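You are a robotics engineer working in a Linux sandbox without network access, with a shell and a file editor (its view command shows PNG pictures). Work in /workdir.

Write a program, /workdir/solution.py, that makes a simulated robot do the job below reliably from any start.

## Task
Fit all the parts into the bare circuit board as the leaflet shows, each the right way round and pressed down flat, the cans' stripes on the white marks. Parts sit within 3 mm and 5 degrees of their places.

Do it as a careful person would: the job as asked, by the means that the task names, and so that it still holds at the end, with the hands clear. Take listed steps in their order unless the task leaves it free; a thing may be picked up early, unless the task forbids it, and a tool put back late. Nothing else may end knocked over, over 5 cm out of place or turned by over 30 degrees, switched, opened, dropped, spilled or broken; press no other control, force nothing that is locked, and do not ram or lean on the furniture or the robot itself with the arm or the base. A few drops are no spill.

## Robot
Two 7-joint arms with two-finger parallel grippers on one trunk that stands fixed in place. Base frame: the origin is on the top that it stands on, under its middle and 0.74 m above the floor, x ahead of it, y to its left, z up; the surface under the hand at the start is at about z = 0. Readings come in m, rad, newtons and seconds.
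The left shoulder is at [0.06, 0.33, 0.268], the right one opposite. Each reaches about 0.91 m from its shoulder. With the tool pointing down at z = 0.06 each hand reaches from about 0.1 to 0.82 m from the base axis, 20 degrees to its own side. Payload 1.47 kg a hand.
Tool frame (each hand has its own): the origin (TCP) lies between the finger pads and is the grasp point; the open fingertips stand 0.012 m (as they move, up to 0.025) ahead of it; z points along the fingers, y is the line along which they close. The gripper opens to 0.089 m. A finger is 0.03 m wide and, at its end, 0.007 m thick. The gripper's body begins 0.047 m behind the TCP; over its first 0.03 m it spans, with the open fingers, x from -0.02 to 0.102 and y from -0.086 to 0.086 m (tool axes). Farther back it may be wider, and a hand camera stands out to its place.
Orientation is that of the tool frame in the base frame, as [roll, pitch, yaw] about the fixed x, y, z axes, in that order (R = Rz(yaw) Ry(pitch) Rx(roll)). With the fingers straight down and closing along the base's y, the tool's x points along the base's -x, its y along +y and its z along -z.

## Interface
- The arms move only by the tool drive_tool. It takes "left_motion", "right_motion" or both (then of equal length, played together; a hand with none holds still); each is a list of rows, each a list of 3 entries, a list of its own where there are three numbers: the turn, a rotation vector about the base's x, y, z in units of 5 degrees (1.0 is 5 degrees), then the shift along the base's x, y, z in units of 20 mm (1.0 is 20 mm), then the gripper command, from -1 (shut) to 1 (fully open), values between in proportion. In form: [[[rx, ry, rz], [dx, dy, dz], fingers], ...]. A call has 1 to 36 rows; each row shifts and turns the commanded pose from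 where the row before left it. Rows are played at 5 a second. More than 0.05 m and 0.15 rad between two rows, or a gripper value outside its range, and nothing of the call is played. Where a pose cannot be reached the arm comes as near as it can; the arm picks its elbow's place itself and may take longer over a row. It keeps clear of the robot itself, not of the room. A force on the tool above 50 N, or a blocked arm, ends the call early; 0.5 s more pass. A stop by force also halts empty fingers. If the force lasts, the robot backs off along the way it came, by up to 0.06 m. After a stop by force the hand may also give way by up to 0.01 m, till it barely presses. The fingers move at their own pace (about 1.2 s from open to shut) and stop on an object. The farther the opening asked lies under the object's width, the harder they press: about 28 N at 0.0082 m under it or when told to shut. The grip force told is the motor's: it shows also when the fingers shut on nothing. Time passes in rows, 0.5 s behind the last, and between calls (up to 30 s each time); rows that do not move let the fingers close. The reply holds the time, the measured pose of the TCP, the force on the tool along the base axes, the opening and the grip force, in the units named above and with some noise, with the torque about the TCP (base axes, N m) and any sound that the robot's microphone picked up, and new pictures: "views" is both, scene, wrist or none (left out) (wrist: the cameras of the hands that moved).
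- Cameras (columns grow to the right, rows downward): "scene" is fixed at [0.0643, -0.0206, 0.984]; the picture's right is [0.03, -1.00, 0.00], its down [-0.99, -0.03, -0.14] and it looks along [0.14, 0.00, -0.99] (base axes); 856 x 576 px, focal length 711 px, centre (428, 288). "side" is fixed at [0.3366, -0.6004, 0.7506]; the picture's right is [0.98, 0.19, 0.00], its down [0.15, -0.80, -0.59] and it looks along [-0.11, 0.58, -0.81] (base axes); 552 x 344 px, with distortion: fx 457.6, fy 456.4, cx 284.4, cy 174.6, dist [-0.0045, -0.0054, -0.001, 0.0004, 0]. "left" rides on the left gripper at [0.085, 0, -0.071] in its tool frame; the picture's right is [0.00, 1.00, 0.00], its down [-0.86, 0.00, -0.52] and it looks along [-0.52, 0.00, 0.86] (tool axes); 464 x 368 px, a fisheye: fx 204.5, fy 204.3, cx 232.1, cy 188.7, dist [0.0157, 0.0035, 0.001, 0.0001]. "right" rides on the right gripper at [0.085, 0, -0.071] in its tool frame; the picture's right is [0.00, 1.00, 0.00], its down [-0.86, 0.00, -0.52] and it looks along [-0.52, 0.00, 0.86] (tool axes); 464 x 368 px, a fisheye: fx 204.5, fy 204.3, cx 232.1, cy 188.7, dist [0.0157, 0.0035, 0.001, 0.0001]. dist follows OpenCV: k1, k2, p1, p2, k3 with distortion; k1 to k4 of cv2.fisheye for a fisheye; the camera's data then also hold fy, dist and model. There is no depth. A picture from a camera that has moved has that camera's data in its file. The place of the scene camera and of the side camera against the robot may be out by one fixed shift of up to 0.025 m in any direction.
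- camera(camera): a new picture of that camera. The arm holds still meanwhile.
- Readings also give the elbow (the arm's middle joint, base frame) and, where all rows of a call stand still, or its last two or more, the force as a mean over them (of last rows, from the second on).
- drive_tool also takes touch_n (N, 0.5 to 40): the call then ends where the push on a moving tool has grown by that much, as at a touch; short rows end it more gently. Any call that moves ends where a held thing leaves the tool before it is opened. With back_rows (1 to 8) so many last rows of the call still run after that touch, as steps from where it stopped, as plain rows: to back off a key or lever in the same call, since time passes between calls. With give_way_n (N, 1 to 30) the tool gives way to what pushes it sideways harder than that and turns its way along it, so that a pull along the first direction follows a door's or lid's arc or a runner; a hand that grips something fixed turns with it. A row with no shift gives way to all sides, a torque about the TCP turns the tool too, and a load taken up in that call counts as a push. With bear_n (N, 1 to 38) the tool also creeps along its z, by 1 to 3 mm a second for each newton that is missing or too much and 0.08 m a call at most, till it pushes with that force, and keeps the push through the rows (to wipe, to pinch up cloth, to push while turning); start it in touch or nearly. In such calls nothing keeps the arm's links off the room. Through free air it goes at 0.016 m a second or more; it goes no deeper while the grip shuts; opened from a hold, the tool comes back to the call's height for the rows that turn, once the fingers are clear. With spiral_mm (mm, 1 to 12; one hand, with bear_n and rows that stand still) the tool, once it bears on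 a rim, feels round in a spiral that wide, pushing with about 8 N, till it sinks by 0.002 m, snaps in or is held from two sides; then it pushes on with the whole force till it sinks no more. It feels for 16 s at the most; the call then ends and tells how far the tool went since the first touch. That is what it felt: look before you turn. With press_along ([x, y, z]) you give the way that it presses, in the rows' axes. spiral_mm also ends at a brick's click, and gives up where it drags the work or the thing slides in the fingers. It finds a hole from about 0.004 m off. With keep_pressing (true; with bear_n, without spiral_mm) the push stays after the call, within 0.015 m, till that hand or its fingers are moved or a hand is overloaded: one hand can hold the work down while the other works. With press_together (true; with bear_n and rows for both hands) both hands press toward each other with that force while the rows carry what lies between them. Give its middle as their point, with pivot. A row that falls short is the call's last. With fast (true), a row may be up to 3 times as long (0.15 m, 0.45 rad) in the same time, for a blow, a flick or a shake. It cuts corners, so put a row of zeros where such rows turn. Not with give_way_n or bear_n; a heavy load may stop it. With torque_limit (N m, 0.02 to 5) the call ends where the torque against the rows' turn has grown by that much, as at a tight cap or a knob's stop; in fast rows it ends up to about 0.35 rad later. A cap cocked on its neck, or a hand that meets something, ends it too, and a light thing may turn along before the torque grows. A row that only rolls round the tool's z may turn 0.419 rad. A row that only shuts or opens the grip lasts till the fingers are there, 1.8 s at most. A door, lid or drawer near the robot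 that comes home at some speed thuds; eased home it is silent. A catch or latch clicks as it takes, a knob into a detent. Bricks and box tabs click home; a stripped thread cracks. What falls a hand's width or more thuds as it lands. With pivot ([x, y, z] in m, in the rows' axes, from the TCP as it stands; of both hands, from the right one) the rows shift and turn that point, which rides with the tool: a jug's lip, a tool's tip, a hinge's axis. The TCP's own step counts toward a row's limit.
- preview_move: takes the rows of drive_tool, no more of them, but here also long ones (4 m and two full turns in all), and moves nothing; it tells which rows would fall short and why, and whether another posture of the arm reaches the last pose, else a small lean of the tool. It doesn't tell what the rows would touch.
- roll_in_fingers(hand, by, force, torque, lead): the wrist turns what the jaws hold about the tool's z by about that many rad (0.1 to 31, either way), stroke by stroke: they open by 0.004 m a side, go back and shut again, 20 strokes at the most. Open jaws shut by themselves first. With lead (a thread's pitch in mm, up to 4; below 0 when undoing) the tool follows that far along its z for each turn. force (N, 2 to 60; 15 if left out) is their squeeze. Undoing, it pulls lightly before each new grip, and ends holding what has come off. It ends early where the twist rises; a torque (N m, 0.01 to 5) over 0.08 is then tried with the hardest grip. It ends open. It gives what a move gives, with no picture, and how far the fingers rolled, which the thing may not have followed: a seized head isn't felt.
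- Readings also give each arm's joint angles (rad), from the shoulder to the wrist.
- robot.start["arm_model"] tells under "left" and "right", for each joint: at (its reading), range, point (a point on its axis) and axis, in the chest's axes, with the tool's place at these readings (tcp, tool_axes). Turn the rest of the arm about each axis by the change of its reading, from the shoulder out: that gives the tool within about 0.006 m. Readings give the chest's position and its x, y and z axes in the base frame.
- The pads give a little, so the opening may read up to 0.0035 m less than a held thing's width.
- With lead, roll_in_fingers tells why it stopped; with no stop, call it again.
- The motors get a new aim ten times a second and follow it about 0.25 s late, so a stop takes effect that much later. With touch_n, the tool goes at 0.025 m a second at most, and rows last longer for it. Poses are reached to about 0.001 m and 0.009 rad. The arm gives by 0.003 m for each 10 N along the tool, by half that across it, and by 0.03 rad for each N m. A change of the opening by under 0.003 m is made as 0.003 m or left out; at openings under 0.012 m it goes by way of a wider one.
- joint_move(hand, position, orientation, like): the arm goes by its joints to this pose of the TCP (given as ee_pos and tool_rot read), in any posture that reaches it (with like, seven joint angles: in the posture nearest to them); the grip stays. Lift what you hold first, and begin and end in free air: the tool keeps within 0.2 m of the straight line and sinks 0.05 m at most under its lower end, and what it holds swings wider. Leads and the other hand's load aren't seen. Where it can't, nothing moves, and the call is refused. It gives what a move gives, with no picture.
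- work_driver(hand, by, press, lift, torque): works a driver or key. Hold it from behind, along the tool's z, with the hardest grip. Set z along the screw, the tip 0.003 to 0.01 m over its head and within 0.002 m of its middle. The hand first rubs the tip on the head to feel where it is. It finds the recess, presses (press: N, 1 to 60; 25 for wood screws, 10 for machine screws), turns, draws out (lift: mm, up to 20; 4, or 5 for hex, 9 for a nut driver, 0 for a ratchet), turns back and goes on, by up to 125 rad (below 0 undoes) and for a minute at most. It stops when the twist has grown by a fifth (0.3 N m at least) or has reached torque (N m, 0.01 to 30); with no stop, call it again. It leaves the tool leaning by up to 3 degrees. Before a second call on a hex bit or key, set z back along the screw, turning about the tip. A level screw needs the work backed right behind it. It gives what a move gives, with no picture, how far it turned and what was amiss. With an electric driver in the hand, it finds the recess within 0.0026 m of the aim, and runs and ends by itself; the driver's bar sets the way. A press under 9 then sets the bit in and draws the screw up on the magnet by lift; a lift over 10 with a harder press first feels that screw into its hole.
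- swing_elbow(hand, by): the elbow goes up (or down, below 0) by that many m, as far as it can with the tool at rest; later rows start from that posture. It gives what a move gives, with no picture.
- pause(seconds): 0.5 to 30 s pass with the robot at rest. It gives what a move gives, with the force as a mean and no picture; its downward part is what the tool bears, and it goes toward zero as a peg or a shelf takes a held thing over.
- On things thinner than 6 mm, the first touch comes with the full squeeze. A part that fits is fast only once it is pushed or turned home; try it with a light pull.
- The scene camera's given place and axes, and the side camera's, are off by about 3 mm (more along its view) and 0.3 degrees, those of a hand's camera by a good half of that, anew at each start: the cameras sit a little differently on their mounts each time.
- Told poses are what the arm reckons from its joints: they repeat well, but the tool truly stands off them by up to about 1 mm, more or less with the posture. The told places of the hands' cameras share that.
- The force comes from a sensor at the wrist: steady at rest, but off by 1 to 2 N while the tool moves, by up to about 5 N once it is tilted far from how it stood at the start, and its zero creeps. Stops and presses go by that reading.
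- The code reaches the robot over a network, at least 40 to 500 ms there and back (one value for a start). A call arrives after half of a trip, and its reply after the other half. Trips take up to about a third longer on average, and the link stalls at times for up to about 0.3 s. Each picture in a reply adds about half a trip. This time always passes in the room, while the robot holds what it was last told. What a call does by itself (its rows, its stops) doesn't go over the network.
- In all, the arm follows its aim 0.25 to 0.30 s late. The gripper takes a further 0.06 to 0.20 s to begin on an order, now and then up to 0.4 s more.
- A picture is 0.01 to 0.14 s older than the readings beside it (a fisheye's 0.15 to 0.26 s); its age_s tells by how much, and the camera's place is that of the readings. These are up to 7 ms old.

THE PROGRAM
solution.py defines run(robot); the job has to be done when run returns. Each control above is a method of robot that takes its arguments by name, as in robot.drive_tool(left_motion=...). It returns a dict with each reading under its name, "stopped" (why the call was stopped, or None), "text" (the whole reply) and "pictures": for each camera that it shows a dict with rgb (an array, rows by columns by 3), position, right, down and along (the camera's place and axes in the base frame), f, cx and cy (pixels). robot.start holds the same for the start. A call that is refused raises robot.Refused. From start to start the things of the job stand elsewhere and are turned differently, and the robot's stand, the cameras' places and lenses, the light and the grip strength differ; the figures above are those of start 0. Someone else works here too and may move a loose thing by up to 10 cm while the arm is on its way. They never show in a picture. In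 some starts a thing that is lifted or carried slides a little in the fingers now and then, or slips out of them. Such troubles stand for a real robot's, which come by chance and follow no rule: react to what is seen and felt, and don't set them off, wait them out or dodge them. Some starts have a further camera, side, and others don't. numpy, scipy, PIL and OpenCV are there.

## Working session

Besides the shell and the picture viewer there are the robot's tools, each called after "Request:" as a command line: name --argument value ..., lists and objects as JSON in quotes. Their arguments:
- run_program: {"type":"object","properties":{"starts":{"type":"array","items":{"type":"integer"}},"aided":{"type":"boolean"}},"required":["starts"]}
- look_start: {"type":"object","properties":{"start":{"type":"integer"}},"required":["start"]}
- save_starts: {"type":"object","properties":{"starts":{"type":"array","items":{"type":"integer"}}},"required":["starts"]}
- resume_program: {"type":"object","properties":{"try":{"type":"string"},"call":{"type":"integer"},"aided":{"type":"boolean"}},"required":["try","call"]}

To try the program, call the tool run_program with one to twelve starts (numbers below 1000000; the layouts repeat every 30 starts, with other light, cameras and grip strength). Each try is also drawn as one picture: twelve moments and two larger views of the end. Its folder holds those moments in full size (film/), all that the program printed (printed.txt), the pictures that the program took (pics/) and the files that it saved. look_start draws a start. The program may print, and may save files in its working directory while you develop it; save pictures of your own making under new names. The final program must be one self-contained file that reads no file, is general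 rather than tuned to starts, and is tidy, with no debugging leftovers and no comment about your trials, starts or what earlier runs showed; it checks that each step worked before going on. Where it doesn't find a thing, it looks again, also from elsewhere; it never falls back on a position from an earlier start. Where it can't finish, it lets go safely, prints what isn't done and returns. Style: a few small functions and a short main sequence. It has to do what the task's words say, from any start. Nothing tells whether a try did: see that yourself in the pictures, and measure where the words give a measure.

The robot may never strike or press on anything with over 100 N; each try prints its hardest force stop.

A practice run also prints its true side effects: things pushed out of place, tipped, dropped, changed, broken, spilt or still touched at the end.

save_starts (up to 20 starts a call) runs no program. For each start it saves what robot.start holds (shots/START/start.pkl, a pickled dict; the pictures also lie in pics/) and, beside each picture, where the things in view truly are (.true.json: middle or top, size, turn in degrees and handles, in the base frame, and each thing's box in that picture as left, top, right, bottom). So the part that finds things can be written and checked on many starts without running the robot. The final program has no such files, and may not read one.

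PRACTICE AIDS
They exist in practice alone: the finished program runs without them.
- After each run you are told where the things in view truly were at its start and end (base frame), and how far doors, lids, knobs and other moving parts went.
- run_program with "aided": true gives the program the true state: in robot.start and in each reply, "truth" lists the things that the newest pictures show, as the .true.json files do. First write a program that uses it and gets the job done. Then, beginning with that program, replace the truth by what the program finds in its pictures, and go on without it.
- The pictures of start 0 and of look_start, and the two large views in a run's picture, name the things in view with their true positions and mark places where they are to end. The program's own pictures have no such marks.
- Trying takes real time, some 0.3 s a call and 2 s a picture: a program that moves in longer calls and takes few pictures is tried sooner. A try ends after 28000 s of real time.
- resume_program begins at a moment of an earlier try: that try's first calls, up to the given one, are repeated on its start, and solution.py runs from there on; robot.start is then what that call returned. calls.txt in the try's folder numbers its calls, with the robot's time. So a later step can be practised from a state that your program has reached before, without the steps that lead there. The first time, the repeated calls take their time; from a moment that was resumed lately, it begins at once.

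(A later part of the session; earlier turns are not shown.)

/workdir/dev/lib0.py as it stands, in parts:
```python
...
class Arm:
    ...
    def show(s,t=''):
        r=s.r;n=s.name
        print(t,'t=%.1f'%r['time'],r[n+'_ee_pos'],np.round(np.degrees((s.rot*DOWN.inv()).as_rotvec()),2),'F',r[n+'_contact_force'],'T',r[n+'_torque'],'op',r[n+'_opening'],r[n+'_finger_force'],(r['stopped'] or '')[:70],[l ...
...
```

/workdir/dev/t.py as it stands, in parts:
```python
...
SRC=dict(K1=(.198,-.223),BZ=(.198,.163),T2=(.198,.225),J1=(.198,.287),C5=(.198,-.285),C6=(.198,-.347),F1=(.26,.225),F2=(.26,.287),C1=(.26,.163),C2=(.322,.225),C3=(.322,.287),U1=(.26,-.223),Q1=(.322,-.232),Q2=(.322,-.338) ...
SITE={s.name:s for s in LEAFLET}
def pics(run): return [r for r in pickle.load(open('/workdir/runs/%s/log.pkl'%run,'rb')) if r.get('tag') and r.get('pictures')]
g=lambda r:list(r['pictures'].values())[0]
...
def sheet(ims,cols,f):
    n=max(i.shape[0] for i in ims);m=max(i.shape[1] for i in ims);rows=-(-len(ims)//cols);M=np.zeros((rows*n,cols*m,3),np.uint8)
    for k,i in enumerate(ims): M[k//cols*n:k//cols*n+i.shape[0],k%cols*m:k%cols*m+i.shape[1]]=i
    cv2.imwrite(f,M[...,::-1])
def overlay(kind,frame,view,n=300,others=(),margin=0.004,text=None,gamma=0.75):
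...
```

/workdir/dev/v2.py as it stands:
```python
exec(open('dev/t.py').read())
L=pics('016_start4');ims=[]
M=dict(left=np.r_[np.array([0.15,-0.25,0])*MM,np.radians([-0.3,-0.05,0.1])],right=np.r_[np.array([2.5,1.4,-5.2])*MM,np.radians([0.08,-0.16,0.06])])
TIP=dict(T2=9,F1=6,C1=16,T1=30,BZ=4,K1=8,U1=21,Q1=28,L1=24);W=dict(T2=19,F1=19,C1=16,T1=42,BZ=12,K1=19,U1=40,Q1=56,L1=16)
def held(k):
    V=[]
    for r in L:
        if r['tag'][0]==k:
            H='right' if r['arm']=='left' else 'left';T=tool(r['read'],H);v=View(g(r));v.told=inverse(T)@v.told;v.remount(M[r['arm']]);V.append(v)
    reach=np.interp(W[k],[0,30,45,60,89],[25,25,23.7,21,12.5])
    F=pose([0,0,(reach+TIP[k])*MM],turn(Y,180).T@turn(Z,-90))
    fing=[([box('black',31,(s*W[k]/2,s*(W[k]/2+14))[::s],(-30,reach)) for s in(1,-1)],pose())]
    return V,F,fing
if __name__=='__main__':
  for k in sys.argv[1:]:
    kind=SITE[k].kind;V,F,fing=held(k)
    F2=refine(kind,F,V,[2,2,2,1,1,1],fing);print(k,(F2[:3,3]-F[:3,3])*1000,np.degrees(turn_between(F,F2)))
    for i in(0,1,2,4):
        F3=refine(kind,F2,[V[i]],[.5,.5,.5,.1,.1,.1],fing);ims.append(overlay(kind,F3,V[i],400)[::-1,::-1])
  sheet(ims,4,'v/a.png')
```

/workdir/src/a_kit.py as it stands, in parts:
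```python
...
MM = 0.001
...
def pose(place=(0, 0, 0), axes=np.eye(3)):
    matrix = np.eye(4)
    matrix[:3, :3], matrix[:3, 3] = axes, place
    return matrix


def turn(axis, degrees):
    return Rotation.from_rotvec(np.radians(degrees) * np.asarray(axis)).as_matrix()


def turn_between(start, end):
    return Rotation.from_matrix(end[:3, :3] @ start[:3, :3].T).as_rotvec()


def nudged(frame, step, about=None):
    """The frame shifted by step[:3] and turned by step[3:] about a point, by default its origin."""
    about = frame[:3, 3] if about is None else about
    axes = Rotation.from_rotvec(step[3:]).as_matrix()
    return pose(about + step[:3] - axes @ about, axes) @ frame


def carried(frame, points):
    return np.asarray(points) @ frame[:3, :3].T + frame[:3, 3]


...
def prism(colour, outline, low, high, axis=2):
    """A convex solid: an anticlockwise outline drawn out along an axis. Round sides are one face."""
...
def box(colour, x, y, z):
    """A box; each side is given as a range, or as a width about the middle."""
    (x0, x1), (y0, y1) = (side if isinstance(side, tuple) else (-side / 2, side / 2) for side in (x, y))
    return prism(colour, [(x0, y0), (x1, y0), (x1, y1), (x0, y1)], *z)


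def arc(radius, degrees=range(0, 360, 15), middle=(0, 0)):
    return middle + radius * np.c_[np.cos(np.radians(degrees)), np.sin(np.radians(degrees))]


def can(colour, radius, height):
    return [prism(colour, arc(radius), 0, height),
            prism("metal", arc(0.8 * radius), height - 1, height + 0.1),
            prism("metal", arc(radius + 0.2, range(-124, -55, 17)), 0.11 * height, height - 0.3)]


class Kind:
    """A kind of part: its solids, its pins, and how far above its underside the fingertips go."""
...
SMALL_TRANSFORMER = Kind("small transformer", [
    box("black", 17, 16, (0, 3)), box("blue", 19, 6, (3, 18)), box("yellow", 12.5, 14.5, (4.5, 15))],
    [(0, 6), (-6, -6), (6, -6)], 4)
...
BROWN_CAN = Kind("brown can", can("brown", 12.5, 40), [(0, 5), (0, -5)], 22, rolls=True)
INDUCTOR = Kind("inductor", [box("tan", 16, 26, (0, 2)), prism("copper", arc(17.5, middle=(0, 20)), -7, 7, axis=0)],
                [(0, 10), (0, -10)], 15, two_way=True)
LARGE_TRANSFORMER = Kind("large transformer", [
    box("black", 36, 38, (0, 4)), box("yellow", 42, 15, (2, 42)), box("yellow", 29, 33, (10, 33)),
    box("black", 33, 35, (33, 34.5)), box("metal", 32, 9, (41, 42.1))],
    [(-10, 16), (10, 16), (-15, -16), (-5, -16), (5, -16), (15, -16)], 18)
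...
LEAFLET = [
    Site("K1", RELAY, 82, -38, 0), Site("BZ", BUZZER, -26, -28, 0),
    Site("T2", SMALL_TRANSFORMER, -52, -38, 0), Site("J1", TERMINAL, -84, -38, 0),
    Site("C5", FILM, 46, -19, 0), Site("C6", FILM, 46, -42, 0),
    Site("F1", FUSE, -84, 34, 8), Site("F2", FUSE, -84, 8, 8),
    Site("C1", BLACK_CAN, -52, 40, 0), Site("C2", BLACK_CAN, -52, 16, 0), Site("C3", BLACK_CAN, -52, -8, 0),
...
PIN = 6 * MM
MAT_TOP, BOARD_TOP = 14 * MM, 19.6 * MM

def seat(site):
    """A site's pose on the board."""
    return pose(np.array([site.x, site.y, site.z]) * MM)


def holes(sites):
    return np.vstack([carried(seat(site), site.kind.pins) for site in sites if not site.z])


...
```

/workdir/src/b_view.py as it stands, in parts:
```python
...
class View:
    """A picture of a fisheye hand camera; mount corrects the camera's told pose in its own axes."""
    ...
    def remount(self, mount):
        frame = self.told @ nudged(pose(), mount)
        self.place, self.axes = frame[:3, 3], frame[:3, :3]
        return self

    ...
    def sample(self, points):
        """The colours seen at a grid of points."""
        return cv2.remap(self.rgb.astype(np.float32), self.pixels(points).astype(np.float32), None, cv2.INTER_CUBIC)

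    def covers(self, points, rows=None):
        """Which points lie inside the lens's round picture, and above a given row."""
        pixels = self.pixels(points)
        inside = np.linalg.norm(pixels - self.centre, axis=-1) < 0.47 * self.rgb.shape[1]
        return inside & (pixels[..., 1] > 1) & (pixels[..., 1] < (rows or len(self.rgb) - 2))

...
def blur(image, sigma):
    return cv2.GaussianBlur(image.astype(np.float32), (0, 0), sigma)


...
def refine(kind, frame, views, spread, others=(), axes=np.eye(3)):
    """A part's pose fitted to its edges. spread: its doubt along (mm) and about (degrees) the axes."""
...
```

View /workdir/v/a.png

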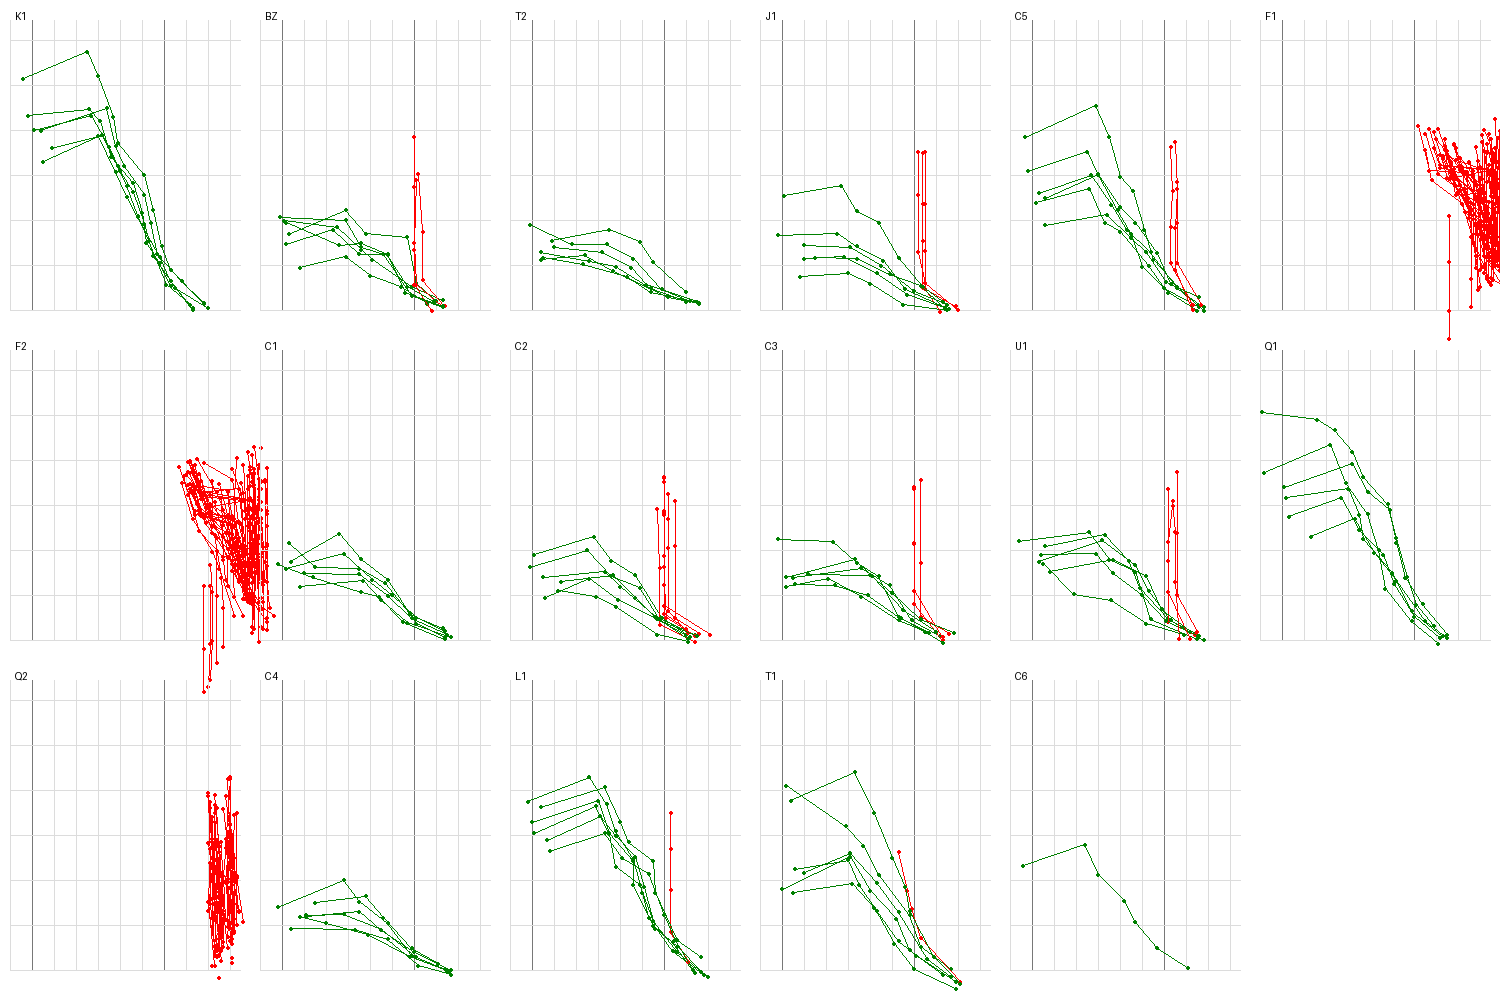

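```bash
cd /workdir
cat > src/c_board.py <<'E'


# ---------------------------------------------------------------- the board

def level_grid(middle, radius, step):
    ticks = np.arange(-round(radius / step), round(radius / step) + 1) * step
    return middle + np.dstack(np.meshgrid(ticks, ticks)) @ np.array([X, Y])


def peak(scores):
    """The best score of a map, and its (column, row) from the map's middle, to a part of a cell."""
    row, column = np.unravel_index(scores.argmax(), scores.shape)
    place = np.array([column, row], float)
    for axis, (line, at) in enumerate([(scores[row], column), (scores[:, column], row)]):
        if 0 < at < len(line) - 1:
            before, top, after = line[at - 1:at + 2]
            place[axis] += (before - after) / (2 * (before - 2 * top + after) - 1e-9)
    return scores.max(), place - (np.array(scores.shape[::-1]) - 1) / 2


def seen_pads(view, board, pads, reach):
    """The solder pads that show within reach of where they should be, and their pixels."""
    step = 0.2 * MM
    radius = np.linalg.norm(level_grid(0, 2.4 * MM, step), axis=-1)
    ring = blur((radius > 1 * MM) & (radius < 2.1 * MM), 1.5)
    found, pixels = [], []
    for pad in pads:
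        patch = carried(board, level_grid(pad, 2.4 * MM + reach, step))
        if view.covers(patch).all():
            score, place = peak(cv2.matchTemplate(view.sample(patch)[..., 0].copy(), ring, cv2.TM_CCOEFF_NORMED))
            if score > 0.6 and np.abs(place).max() * step < reach - step:
                found.append(pad)
                pixels.append(view.pixels(carried(board, pad + np.r_[place * step, 0])))
    return np.reshape(found, (-1, 3)), np.reshape(pixels, (-1, 2))


def fit_board(views, board, mount, pads, reaches, doubt):
    """The board's pose and the camera's mount from the pads in the views, and how many pads agree.

    doubt scales how far the mount may change: 1 to calibrate, near 0 to keep it."""
    spread = doubt * np.repeat([4 * MM, np.radians(0.4)], 3)
    start, step = board, np.r_[np.zeros(6), mount]
    for reach in reaches:
        seen = [seen_pads(view.remount(step[6:]), board, pads, reach) for view in views]

        def errors(step):
            frame = nudged(start, step[:6])
            misses = [(view.remount(step[6:]).pixels(carried(frame, points)) - pixels).ravel()
                      for view, (points, pixels) in zip(views, seen)]
            level = np.r_[(frame[2, 3] - BOARD_TOP) / MM, frame[:2, 2] / 0.01]
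            return np.concatenate([0.3 * (step[6:] - mount) / spread, 0.3 * level, *misses])

        fit = least_squares(errors, step, loss="cauchy", f_scale=0.5, x_scale=MM)
        step, board = fit.x, nudged(start, fit.x[:6])
    return board, step[6:], int((np.abs(errors(step)[9:]).reshape(-1, 2).max(1) < 0.6).sum())


def find_board(view, mount):
    """The bare board's pose, from its green face and its pads; None if it doesn't show."""
    step, middle = 1 * MM, view.place * [1, 1, 0] + BOARD_TOP * Z
    points = level_grid(middle, 0.3, step)
    red, green, blue = np.moveaxis(view.sample(points), -1, 0)
    mask = blur((green > 1.2 * blue) & (green > 1.5 * red) & view.covers(points), 2) > 0.3
    for outline in cv2.findContours(mask.astype(np.uint8), cv2.RETR_EXTERNAL, cv2.CHAIN_APPROX_SIMPLE)[0]:
        centre, sides, angle = cv2.minAreaRect(outline)
        if np.abs(np.sort(sides) * step - np.sort(BOARD_SIZE)).max() < 12 * MM:
            angle += 90 * (sides[0] < sides[1])
            guesses = [pose(points[0, 0] + np.r_[centre, 0] * step, turn(Z, angle + half)) for half in (0, 180)]
            board, _, count = max((fit_board([view], guess, mount, holes(LEAFLET), (4 * MM, 2 * MM), 0.01)
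                                   for guess in guesses), key=lambda fit: fit[2])
            if count >= 12:
                return board
    return None
E
sed -i 's/^MAT_TOP, BOARD_TOP = 14 \* MM, 19.6 \* MM/MAT_TOP, BOARD_TOP = 14 * MM, 19.6 * MM\nBOARD_SIZE = (200 * MM, 110 * MM)/' src/a_kit.py
cat > dev/v6.py <<'E'
exec(open('dev/t.py').read())
def desc(b): return '%s %s'%(b[:3,3]*1000,np.degrees(turn_between(pose(axes=turn(Z,-90)),b)))
CAL={}
for run in ['017_start5','017_start6','017_start9']+['014_start%d'%s for s in range(4,10)]:
    L=pics(run)
    for arm in('left','right'):
        if run[:3]=='017': V=[View(g(r)) for r in L if r['arm']==arm and r['tag'][0]=='still' and r['tag'][1] in(0,1,2,3,5,6)]
        else: V=[View(g(r)) for r in L if r['arm']==arm and (r['tag'][0]=='cal' or r['tag']==('survey','mid'))]
        t=time.time();b=find_board(V[0],np.zeros(6))
        if b is None: print(run,arm,'none');continue
        n0=fit_board(V[:1],b,np.zeros(6),holes(LEAFLET),[2*MM],0.01)[2]
        b2,m,n=fit_board(V,b,np.zeros(6),holes(LEAFLET),(6*MM,3*MM,1*MM),1)
        print(run,arm,n0,desc(b),'|',desc(b2),m[:3]*1000,np.degrees(m[3:]),n,'%.1f'%(time.time()-t));CAL[run,arm]=(b2,m)
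pickle.dump(CAL,open('dev/cal.pkl','wb'))
E
python3 dev/v6.py
```

```text
017_start5 left 30 [244.13 -30.87  20.23] [-0.15  0.14  0.07] | [245.1  -30.75  19.72] [-0.15  0.07 -0.26] [-0.15  0.45  1.  ] [-0.06 -0.05  0.3 ] 169 0.8
017_start5 right 28 [245.07 -30.23  16.98] [-0.14 -0.01  0.04] | [244.87 -28.97  19.12] [-0.09  0.01 -0.12] [ 0.96  0.52 -1.95] [-0.09  0.01  0.17] 159 0.7
017_start6 left 26 [244.09 -29.05  20.47] [-0.03  0.23  0.02] | [244.32 -29.96  20.37] [ 0.03  0.03 -0.03] [-0.82 -0.8   0.4 ] [-0.19 -0.04  0.03] 151 0.7
017_start6 right 29 [246.65 -27.89  19.37] [-0.06  0.07 -0.05] | [245.16 -28.39  19.42] [-0.01  0.01  0.04] [-1.37 -1.71 -0.98] [-0.13  0.27 -0.05] 168 0.8
017_start9 left 29 [246.28 -30.15  21.42] [0.17 0.04 0.01] | [245.88 -29.46  19.6 ] [ 0.06  0.02 -0.14] [ 0.65 -1.69  1.36] [-0.08 -0.06  0.1 ] 167 0.7
017_start9 right 30 [244.51 -31.71  18.07] [-0.06 -0.06 -0.11] | [245.96 -30.16  19.63] [ 0.02  0.06 -0.13] [ 1.55  1.75 -0.68] [-0.08  0.    0.  ] 163 0.7
014_start4 left 30 [243.16 -30.91  19.35] [-0.19  0.43 -0.06] | [244.57 -30.7   19.4 ] [-0.14  0.01 -0.34] [ 0.47 -0.46  0.36] [-0.43 -0.17  0.21] 107 0.5
014_start4 right 28 [245.07 -31.49  14.71] [ 0.16 -0.01  0.07] | [243.27 -29.38  19.41] [-0.03 -0.03 -0.25] [ 2.91  1.25 -4.9 ] [ 0.09 -0.29  0.15] 100 0.5
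014_start5 left 30 [243.92 -30.81  19.66] [-0.29  0.25  0.03] | [245.01 -30.77  19.64] [-0.24 -0.04 -0.12] [0.19 0.36 1.04] [-0.07 -0.1   0.12] 107 0.6
014_start5 right 27 [244.94 -29.78  17.22] [-0.01 -0.03  0.06] | [244.74 -28.83  19.45] [-0.22  0.1   0.24] [ 1.08  0.51 -2.22] [-0.14  0.06 -0.24] 94 0.5
014_start6 left 28 [244.77 -29.52  20.82] [-0.28  0.03  0.04] | [244.52 -29.59  19.7 ] [-0.1   0.04 -0.79] [ 0.16 -0.15  1.15] [ 0.19 -0.37  0.72] 100 0.5
014_start6 right 29 [246.78 -27.88  19.46] [ 0.07  0.01 -0.11] | [245.19 -28.24  19.59] [ 0.12 -0.06 -0.1 ] [-1.32 -1.19 -1.08] [0.   0.25 0.07] 108 0.6
014_start7 left 29 [243.   -29.83  19.19] [ 0.11  0.02 -0.13] | [244.99 -29.52  19.57] [-0.06 -0.   -0.36] [0.89 1.82 0.27] [-0.08 -0.21  0.1 ] 106 0.5
014_start7 right 16 [246.26 -28.57  16.62] [-0.11  0.22 -0.12] | [245.29 -29.13  19.42] [-0.06  0.21 -0.35] [-0.09  0.32 -2.77] [-0.06 -0.21  0.18] 85 0.5
014_start8 left 30 [243.12 -31.53  19.69] [-0.24  0.07 -0.22] | [244.78 -30.21  19.6 ] [-0.    0.11 -0.01] [0.63 0.77 0.94] [-0.13  0.27 -0.13] 104 0.5
014_start8 right 23 [245.46 -30.4   18.28] [-0.04  0.11 -0.13] | [244.   -30.68  19.59] [-0.01 -0.21 -0.13] [-0.89 -1.65 -2.24] [-0.29  0.14  0.07] 89 0.6
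014_start9 left 31 [247.36 -30.47  21.48] [-0.08  0.13  0.04] | [246.14 -29.14  19.69] [-0.17  0.09 -0.73] [1.32 0.6  1.69] [ 0.66 -0.26  0.61] 104 0.6
014_start9 right 32 [244.77 -32.17  18.19] [-0.    0.09 -0.16] | [245.99 -29.82  19.49] [-0.    0.03 -0.84] [ 2.54  2.28 -0.4 ] [ 0.12 -0.3   0.56] 105 0.6
```

```bash
cd /workdir && cat >> dev/t.py <<'E'
import os
CAL=pickle.load(open('/workdir/dev/cal.pkl','rb')) if os.path.exists('/workdir/dev/cal.pkl') else {}
def home(k): return pose([*SRC[k],MAT_TOP],turn(Z,-90))
E
cat > dev/v7.py <<'E'
exec(open('dev/t.py').read())
ims=[]
for k in sys.argv[1:]:
  for run,tag in(('014_start6','above'),('014_start6','grip'),('014_start8','above'),('014_start8','grip')):
    for r in pics(run):
        if r['tag']==(k,tag):
            v=View(g(r),CAL[run,r['arm']][1]);kind=SITE[k].kind
            F=refine(kind,home(k),[v],[1,1,.1,.1,.1,.5]) if tag=='above' else home(k)
            ims.append(overlay(kind,F,v,300,text='%s %s'%(k,(F-home(k))[:3,3]*1000))[::-1,::-1])
sheet(ims,4,'v/a.png')
E
python3 dev/v7.py K1 BZ J1 C5 F1
```

```text
(no output)
```

View /workdir/v/a.png

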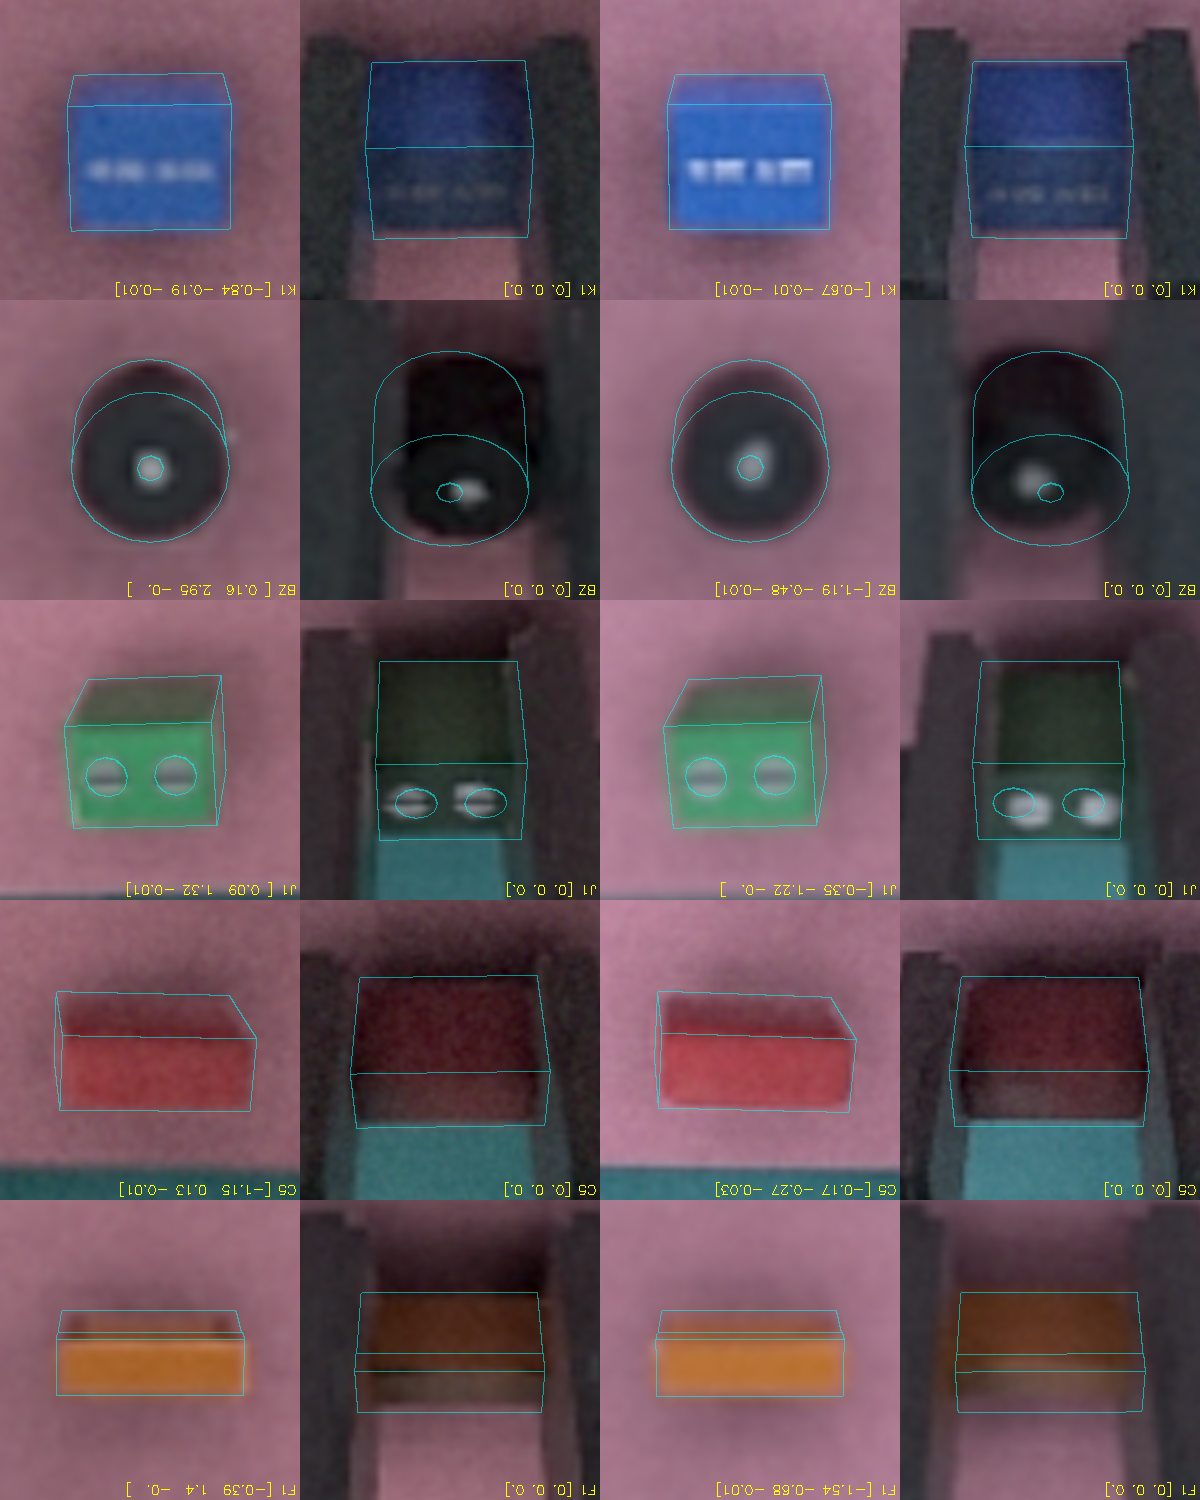

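```bash
cd /workdir && cat dev/e11.py | sed -n 1,42p | cut -c1-260; cat > dev/v8.py <<'E'
exec(open('dev/t.py').read())
from dev.v2 import held
E
cat > dev/v8.py <<'E'
exec(open('dev/v2.py').read().split("if __name__")[0])
kind=INDUCTOR;V,F,fing=held('L1');print(len(V))
ims=[overlay(kind,F,v,400)[::-1,::-1] for v in V[:5]]
for run,tag in(('014_start8','above'),('014_start8','grip'),('014_start8','over')):
    for r in pics(run):
        if r['tag']==('L1',tag):
            v=View(g(r),CAL[run,r['arm']][1])
            Fr=home('L1') if tag!='over' else CAL[run,r['arm']][0]@seat(SITE['L1'])@pose(0.018*Z)
            ims.append(overlay(kind,Fr,v,400)[::-1,::-1])
sheet(ims,4,'v/a.png')
E
python3 dev/v8.py
```

```text
def run(robot):
    log=[];out=open('trace.txt','w');short=[]
    def P(*a): print(*a,file=out,flush=True)
    np.set_printoptions(precision=1,suppress=True,linewidth=200)
    L=Arm1(robot,'left',log);R=Arm1(robot,'right',log)
    for A in (L,R): A.show=lambda t,A=A:P(t,A.pos*1000,A.r['stopped'])
    Z=np.array([0,0,1.0])
    JOB={R:[('buzzer',(.198,.163),12,2),('small tr',(.198,.225),19,4),('fuse',(.26,.225),19,2),('black can',(.26,.163),16,10),('black can',(.322,.225),16,10),('fuse',(.26,.287),19,2),('black can',(.322,.287),16,10)],
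     L:[('relay',(.198,-.223),19,3),('card',(.2595,-.223),40,21),('heat sink',(.3225,-.232),56,22),('inductor',(.26,-.291),16,15),('brown can',(.26,-.347),25,22)]}
    def park(A):
        A.goto([0.33,A.side*0.25,0.30],down());A.goto([0.33,A.side*0.55,0.30],down(A.side*45))
    def enter(A):
        A.goto([0.33,A.side*0.25,0.28],down());A.goto([0.26,0,0.13],down())
    def snap(A,tag):
        r=A.snap(tag);r['arm']=A.name;r['read']={k:v for k,v in A.r.items() if k not in('pictures','truth','text')};A.r['truth']=r.get('truth',[])
    def near(A,name,p):
        c=[t for t in A.r['truth'] if name in t['name']]
        return min(c,key=lambda t:np.linalg.norm(np.array(t['centre'])-p)) if c else None
    park(L);park(R);n=0
    try:
      for A in (R,L):
        enter(A)
        for name,p,w,tip in JOB[A]*3:
            w/=1000;tip/=1000;p=np.array([*p,0]);A.g=gcmd(w+0.012);A.goto(p+0.11*Z,down())
            t=near(A,name,p)
            if not t or np.linalg.norm(np.array(t['centre'][:2])-p[:2])>0.002: snap(A,(name,'look'));t=near(A,name,p)
            if not t or np.linalg.norm(np.array(t['centre'][:2])-p[:2])>0.002 or t['tilt']>3: P('AWAY',name,t);short.append('away:'+name);continue
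            A.goto(p+(0.014+tip+reach(w))*Z,step=0.02);A.grip(0);g=A.pos;n+=1;t0=near(A,name,p);r0=np.array(t0['centre'])-g;last=(r0,t0['yaw'],t0['tilt']);lost=False;s=np.zeros(3);dy=0
            for st,q,sp in [('out',g+0.012*Z,0.006),('lift',p+0.125*Z,0.04),('across',[0.25,-0.03,0.125],0.04),('down',[0.25,-0.03,g[2]+0.025],0.02),('wait',None,0),('up',[0.25,-0.03,0.125],0.04),('back',p+0.125*Z,0.04),('over',g+0.012*Z,0.02)]:
                if q is None: A.drive([[[0,0,0],[0,0,0],A.g]]*15)
                else: A.goto(q,step=sp)
                t=near(A,name,A.pos-0.03*Z);r=np.array(t['centre'])-A.pos;op=A.r[A.name+'_opening']
                if np.abs(r-last[0]).max()>0.0016 or abs(t['yaw']-last[1])>2 or abs(t['tilt']-last[2])>2:
                    m='#%d %s %s t%.0f d%s yaw%.0f tilt%d op%.1f'%(n,name,st,A.r['time'],(r-r0)*1000,t['yaw']+90,t['tilt'],op*1000);P(m,t,A.r['stopped'],[l for l in A.r['text'].split('\n') if 'heard' in l]);short.append(m)
                    last=(r,t['yaw'],t['tilt']);s=r-r0;dy=t['yaw']-t0['yaw'];snap(A,(name,'slip'))
                if op<w-0.005: lost=True;break
            if lost: A.aim=A.pos;A.goto([A.pos[0],A.pos[1],0.125]);A.grip(0.08);snap(A,(name,'lost'));continue
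            s=s*(np.abs(s)>0.0012)
            A.goto(g-s+0.012*Z,down(-dy));A.goto(g-s,step=0.004,touch_n=12);A.grip(w+0.012);A.aim=A.pos;A.goto(p+0.11*Z,down())
        park(A)
    finally:
      pickle.dump([r for r in log if r.get('tag')],open('log.pkl','wb'));print(n,' | '.join(short))
5
```

View /workdir/v/a.png

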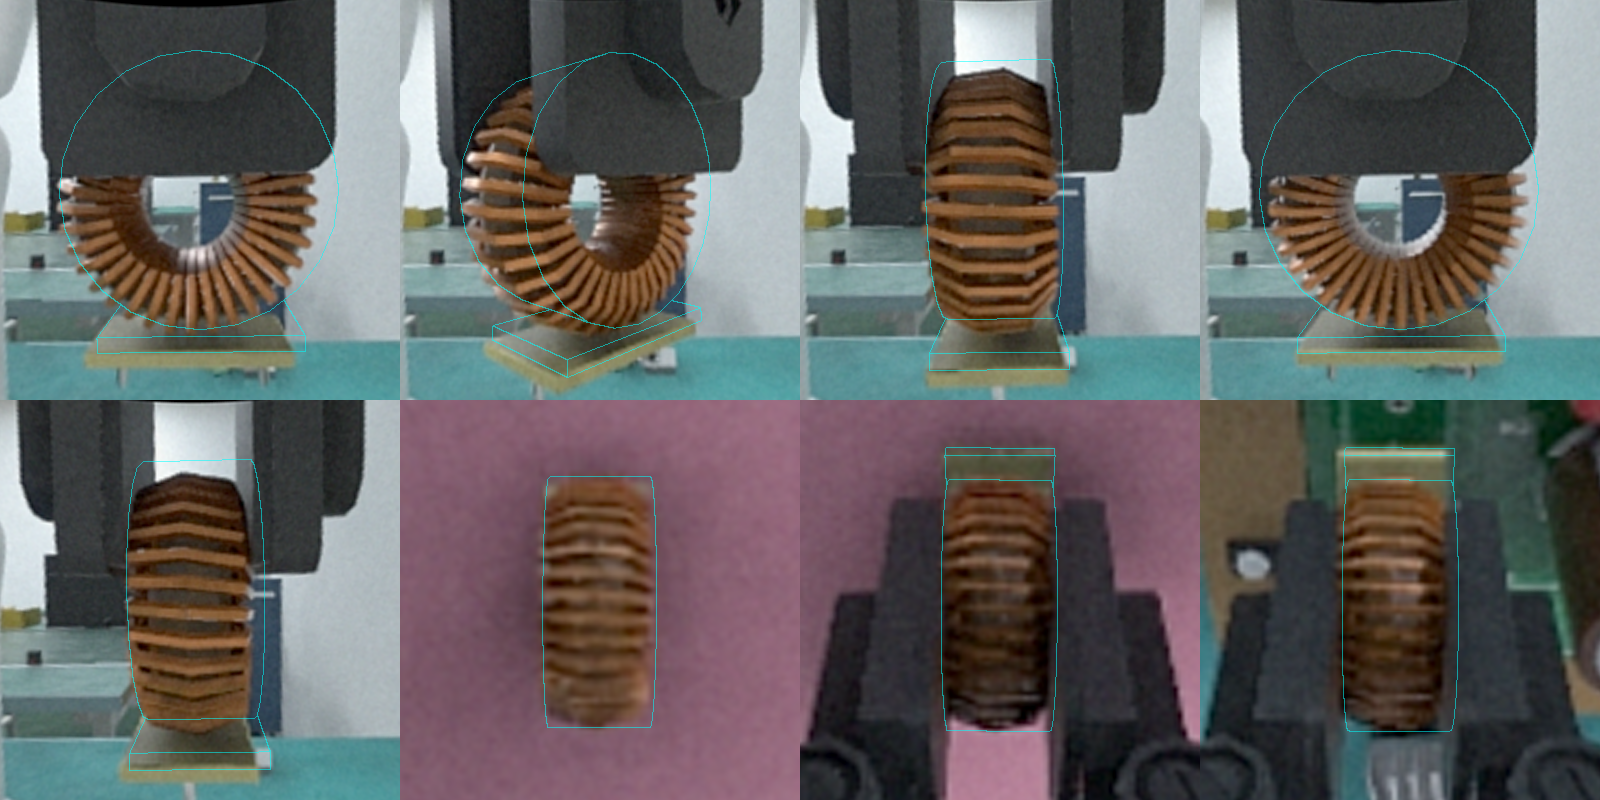

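```bash
cd /workdir && python3 - <<'E'
s=open('src/a_kit.py').read()
s=s.replace('''INDUCTOR = Kind("inductor", [box("tan", 16, 26, (0, 2)), prism("copper", arc(17.5, middle=(0, 20)), -7, 7, axis=0)],
''','''INDUCTOR = Kind("inductor", [box("tan", 16, 26, (0, 2))]
                + [prism("copper", arc(r, middle=(0, 19.5)), -x, x, axis=0) for r, x in ((17.6, 4), (15.3, 7.2))],
''').replace("range(-124, -55, 17)","range(-122, -57, 16)").replace('box("black", 17, 16, (0, 3))','box("black", 18, 16, (0, 3))')
s=s.replace('box("yellow", 42, 15, (2, 42)), box("yellow", 29, 33, (10, 33)),\n    box("black", 33, 35, (33, 34.5))','box("yellow", 42, 15, (1.5, 42)), box("yellow", 29, 33, (10, 34)),\n    box("black", 33, 35, (34, 35.5))')
open('src/a_kit.py','w').write(s)
E
cat > dev/v9.py <<'E'
exec(open('dev/t.py').read())
ims=[]
for st in (0,11,14,15,18,30):
    for r in pics('015_start%d'%st):
        if r['tag'][1] in('lost','look'):
            T=[t for t in r['truth'] if r['tag'][0] in t['name'] and t['tilt']>3]
            v=View(g(r))
            for t in T:
                c=np.array(t['centre'])
                if not v.covers(c,300): continue
                P=level_grid(c,0.03,0.0002)[::-1].transpose(1,0,2)[::-1]
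                im=np.ascontiguousarray((255*(np.clip(v.sample(P),0,255)/255)**0.8).astype(np.uint8))
                cv2.putText(im,'%d %s %s'%(st,r['tag'][0],r['tag'][1]),(3,14),0,0.45,(255,255,0),1)
                cv2.putText(im,'%s t%d d%.0f'%(c*1000,t['tilt'],1000*np.linalg.norm(c-v.place)),(3,30),0,0.4,(255,255,0),1);ims.append(im)
print(len(ims));sheet(ims[:25],5,'v/a.png')
E
python3 dev/v9.py
```

```text
27
```

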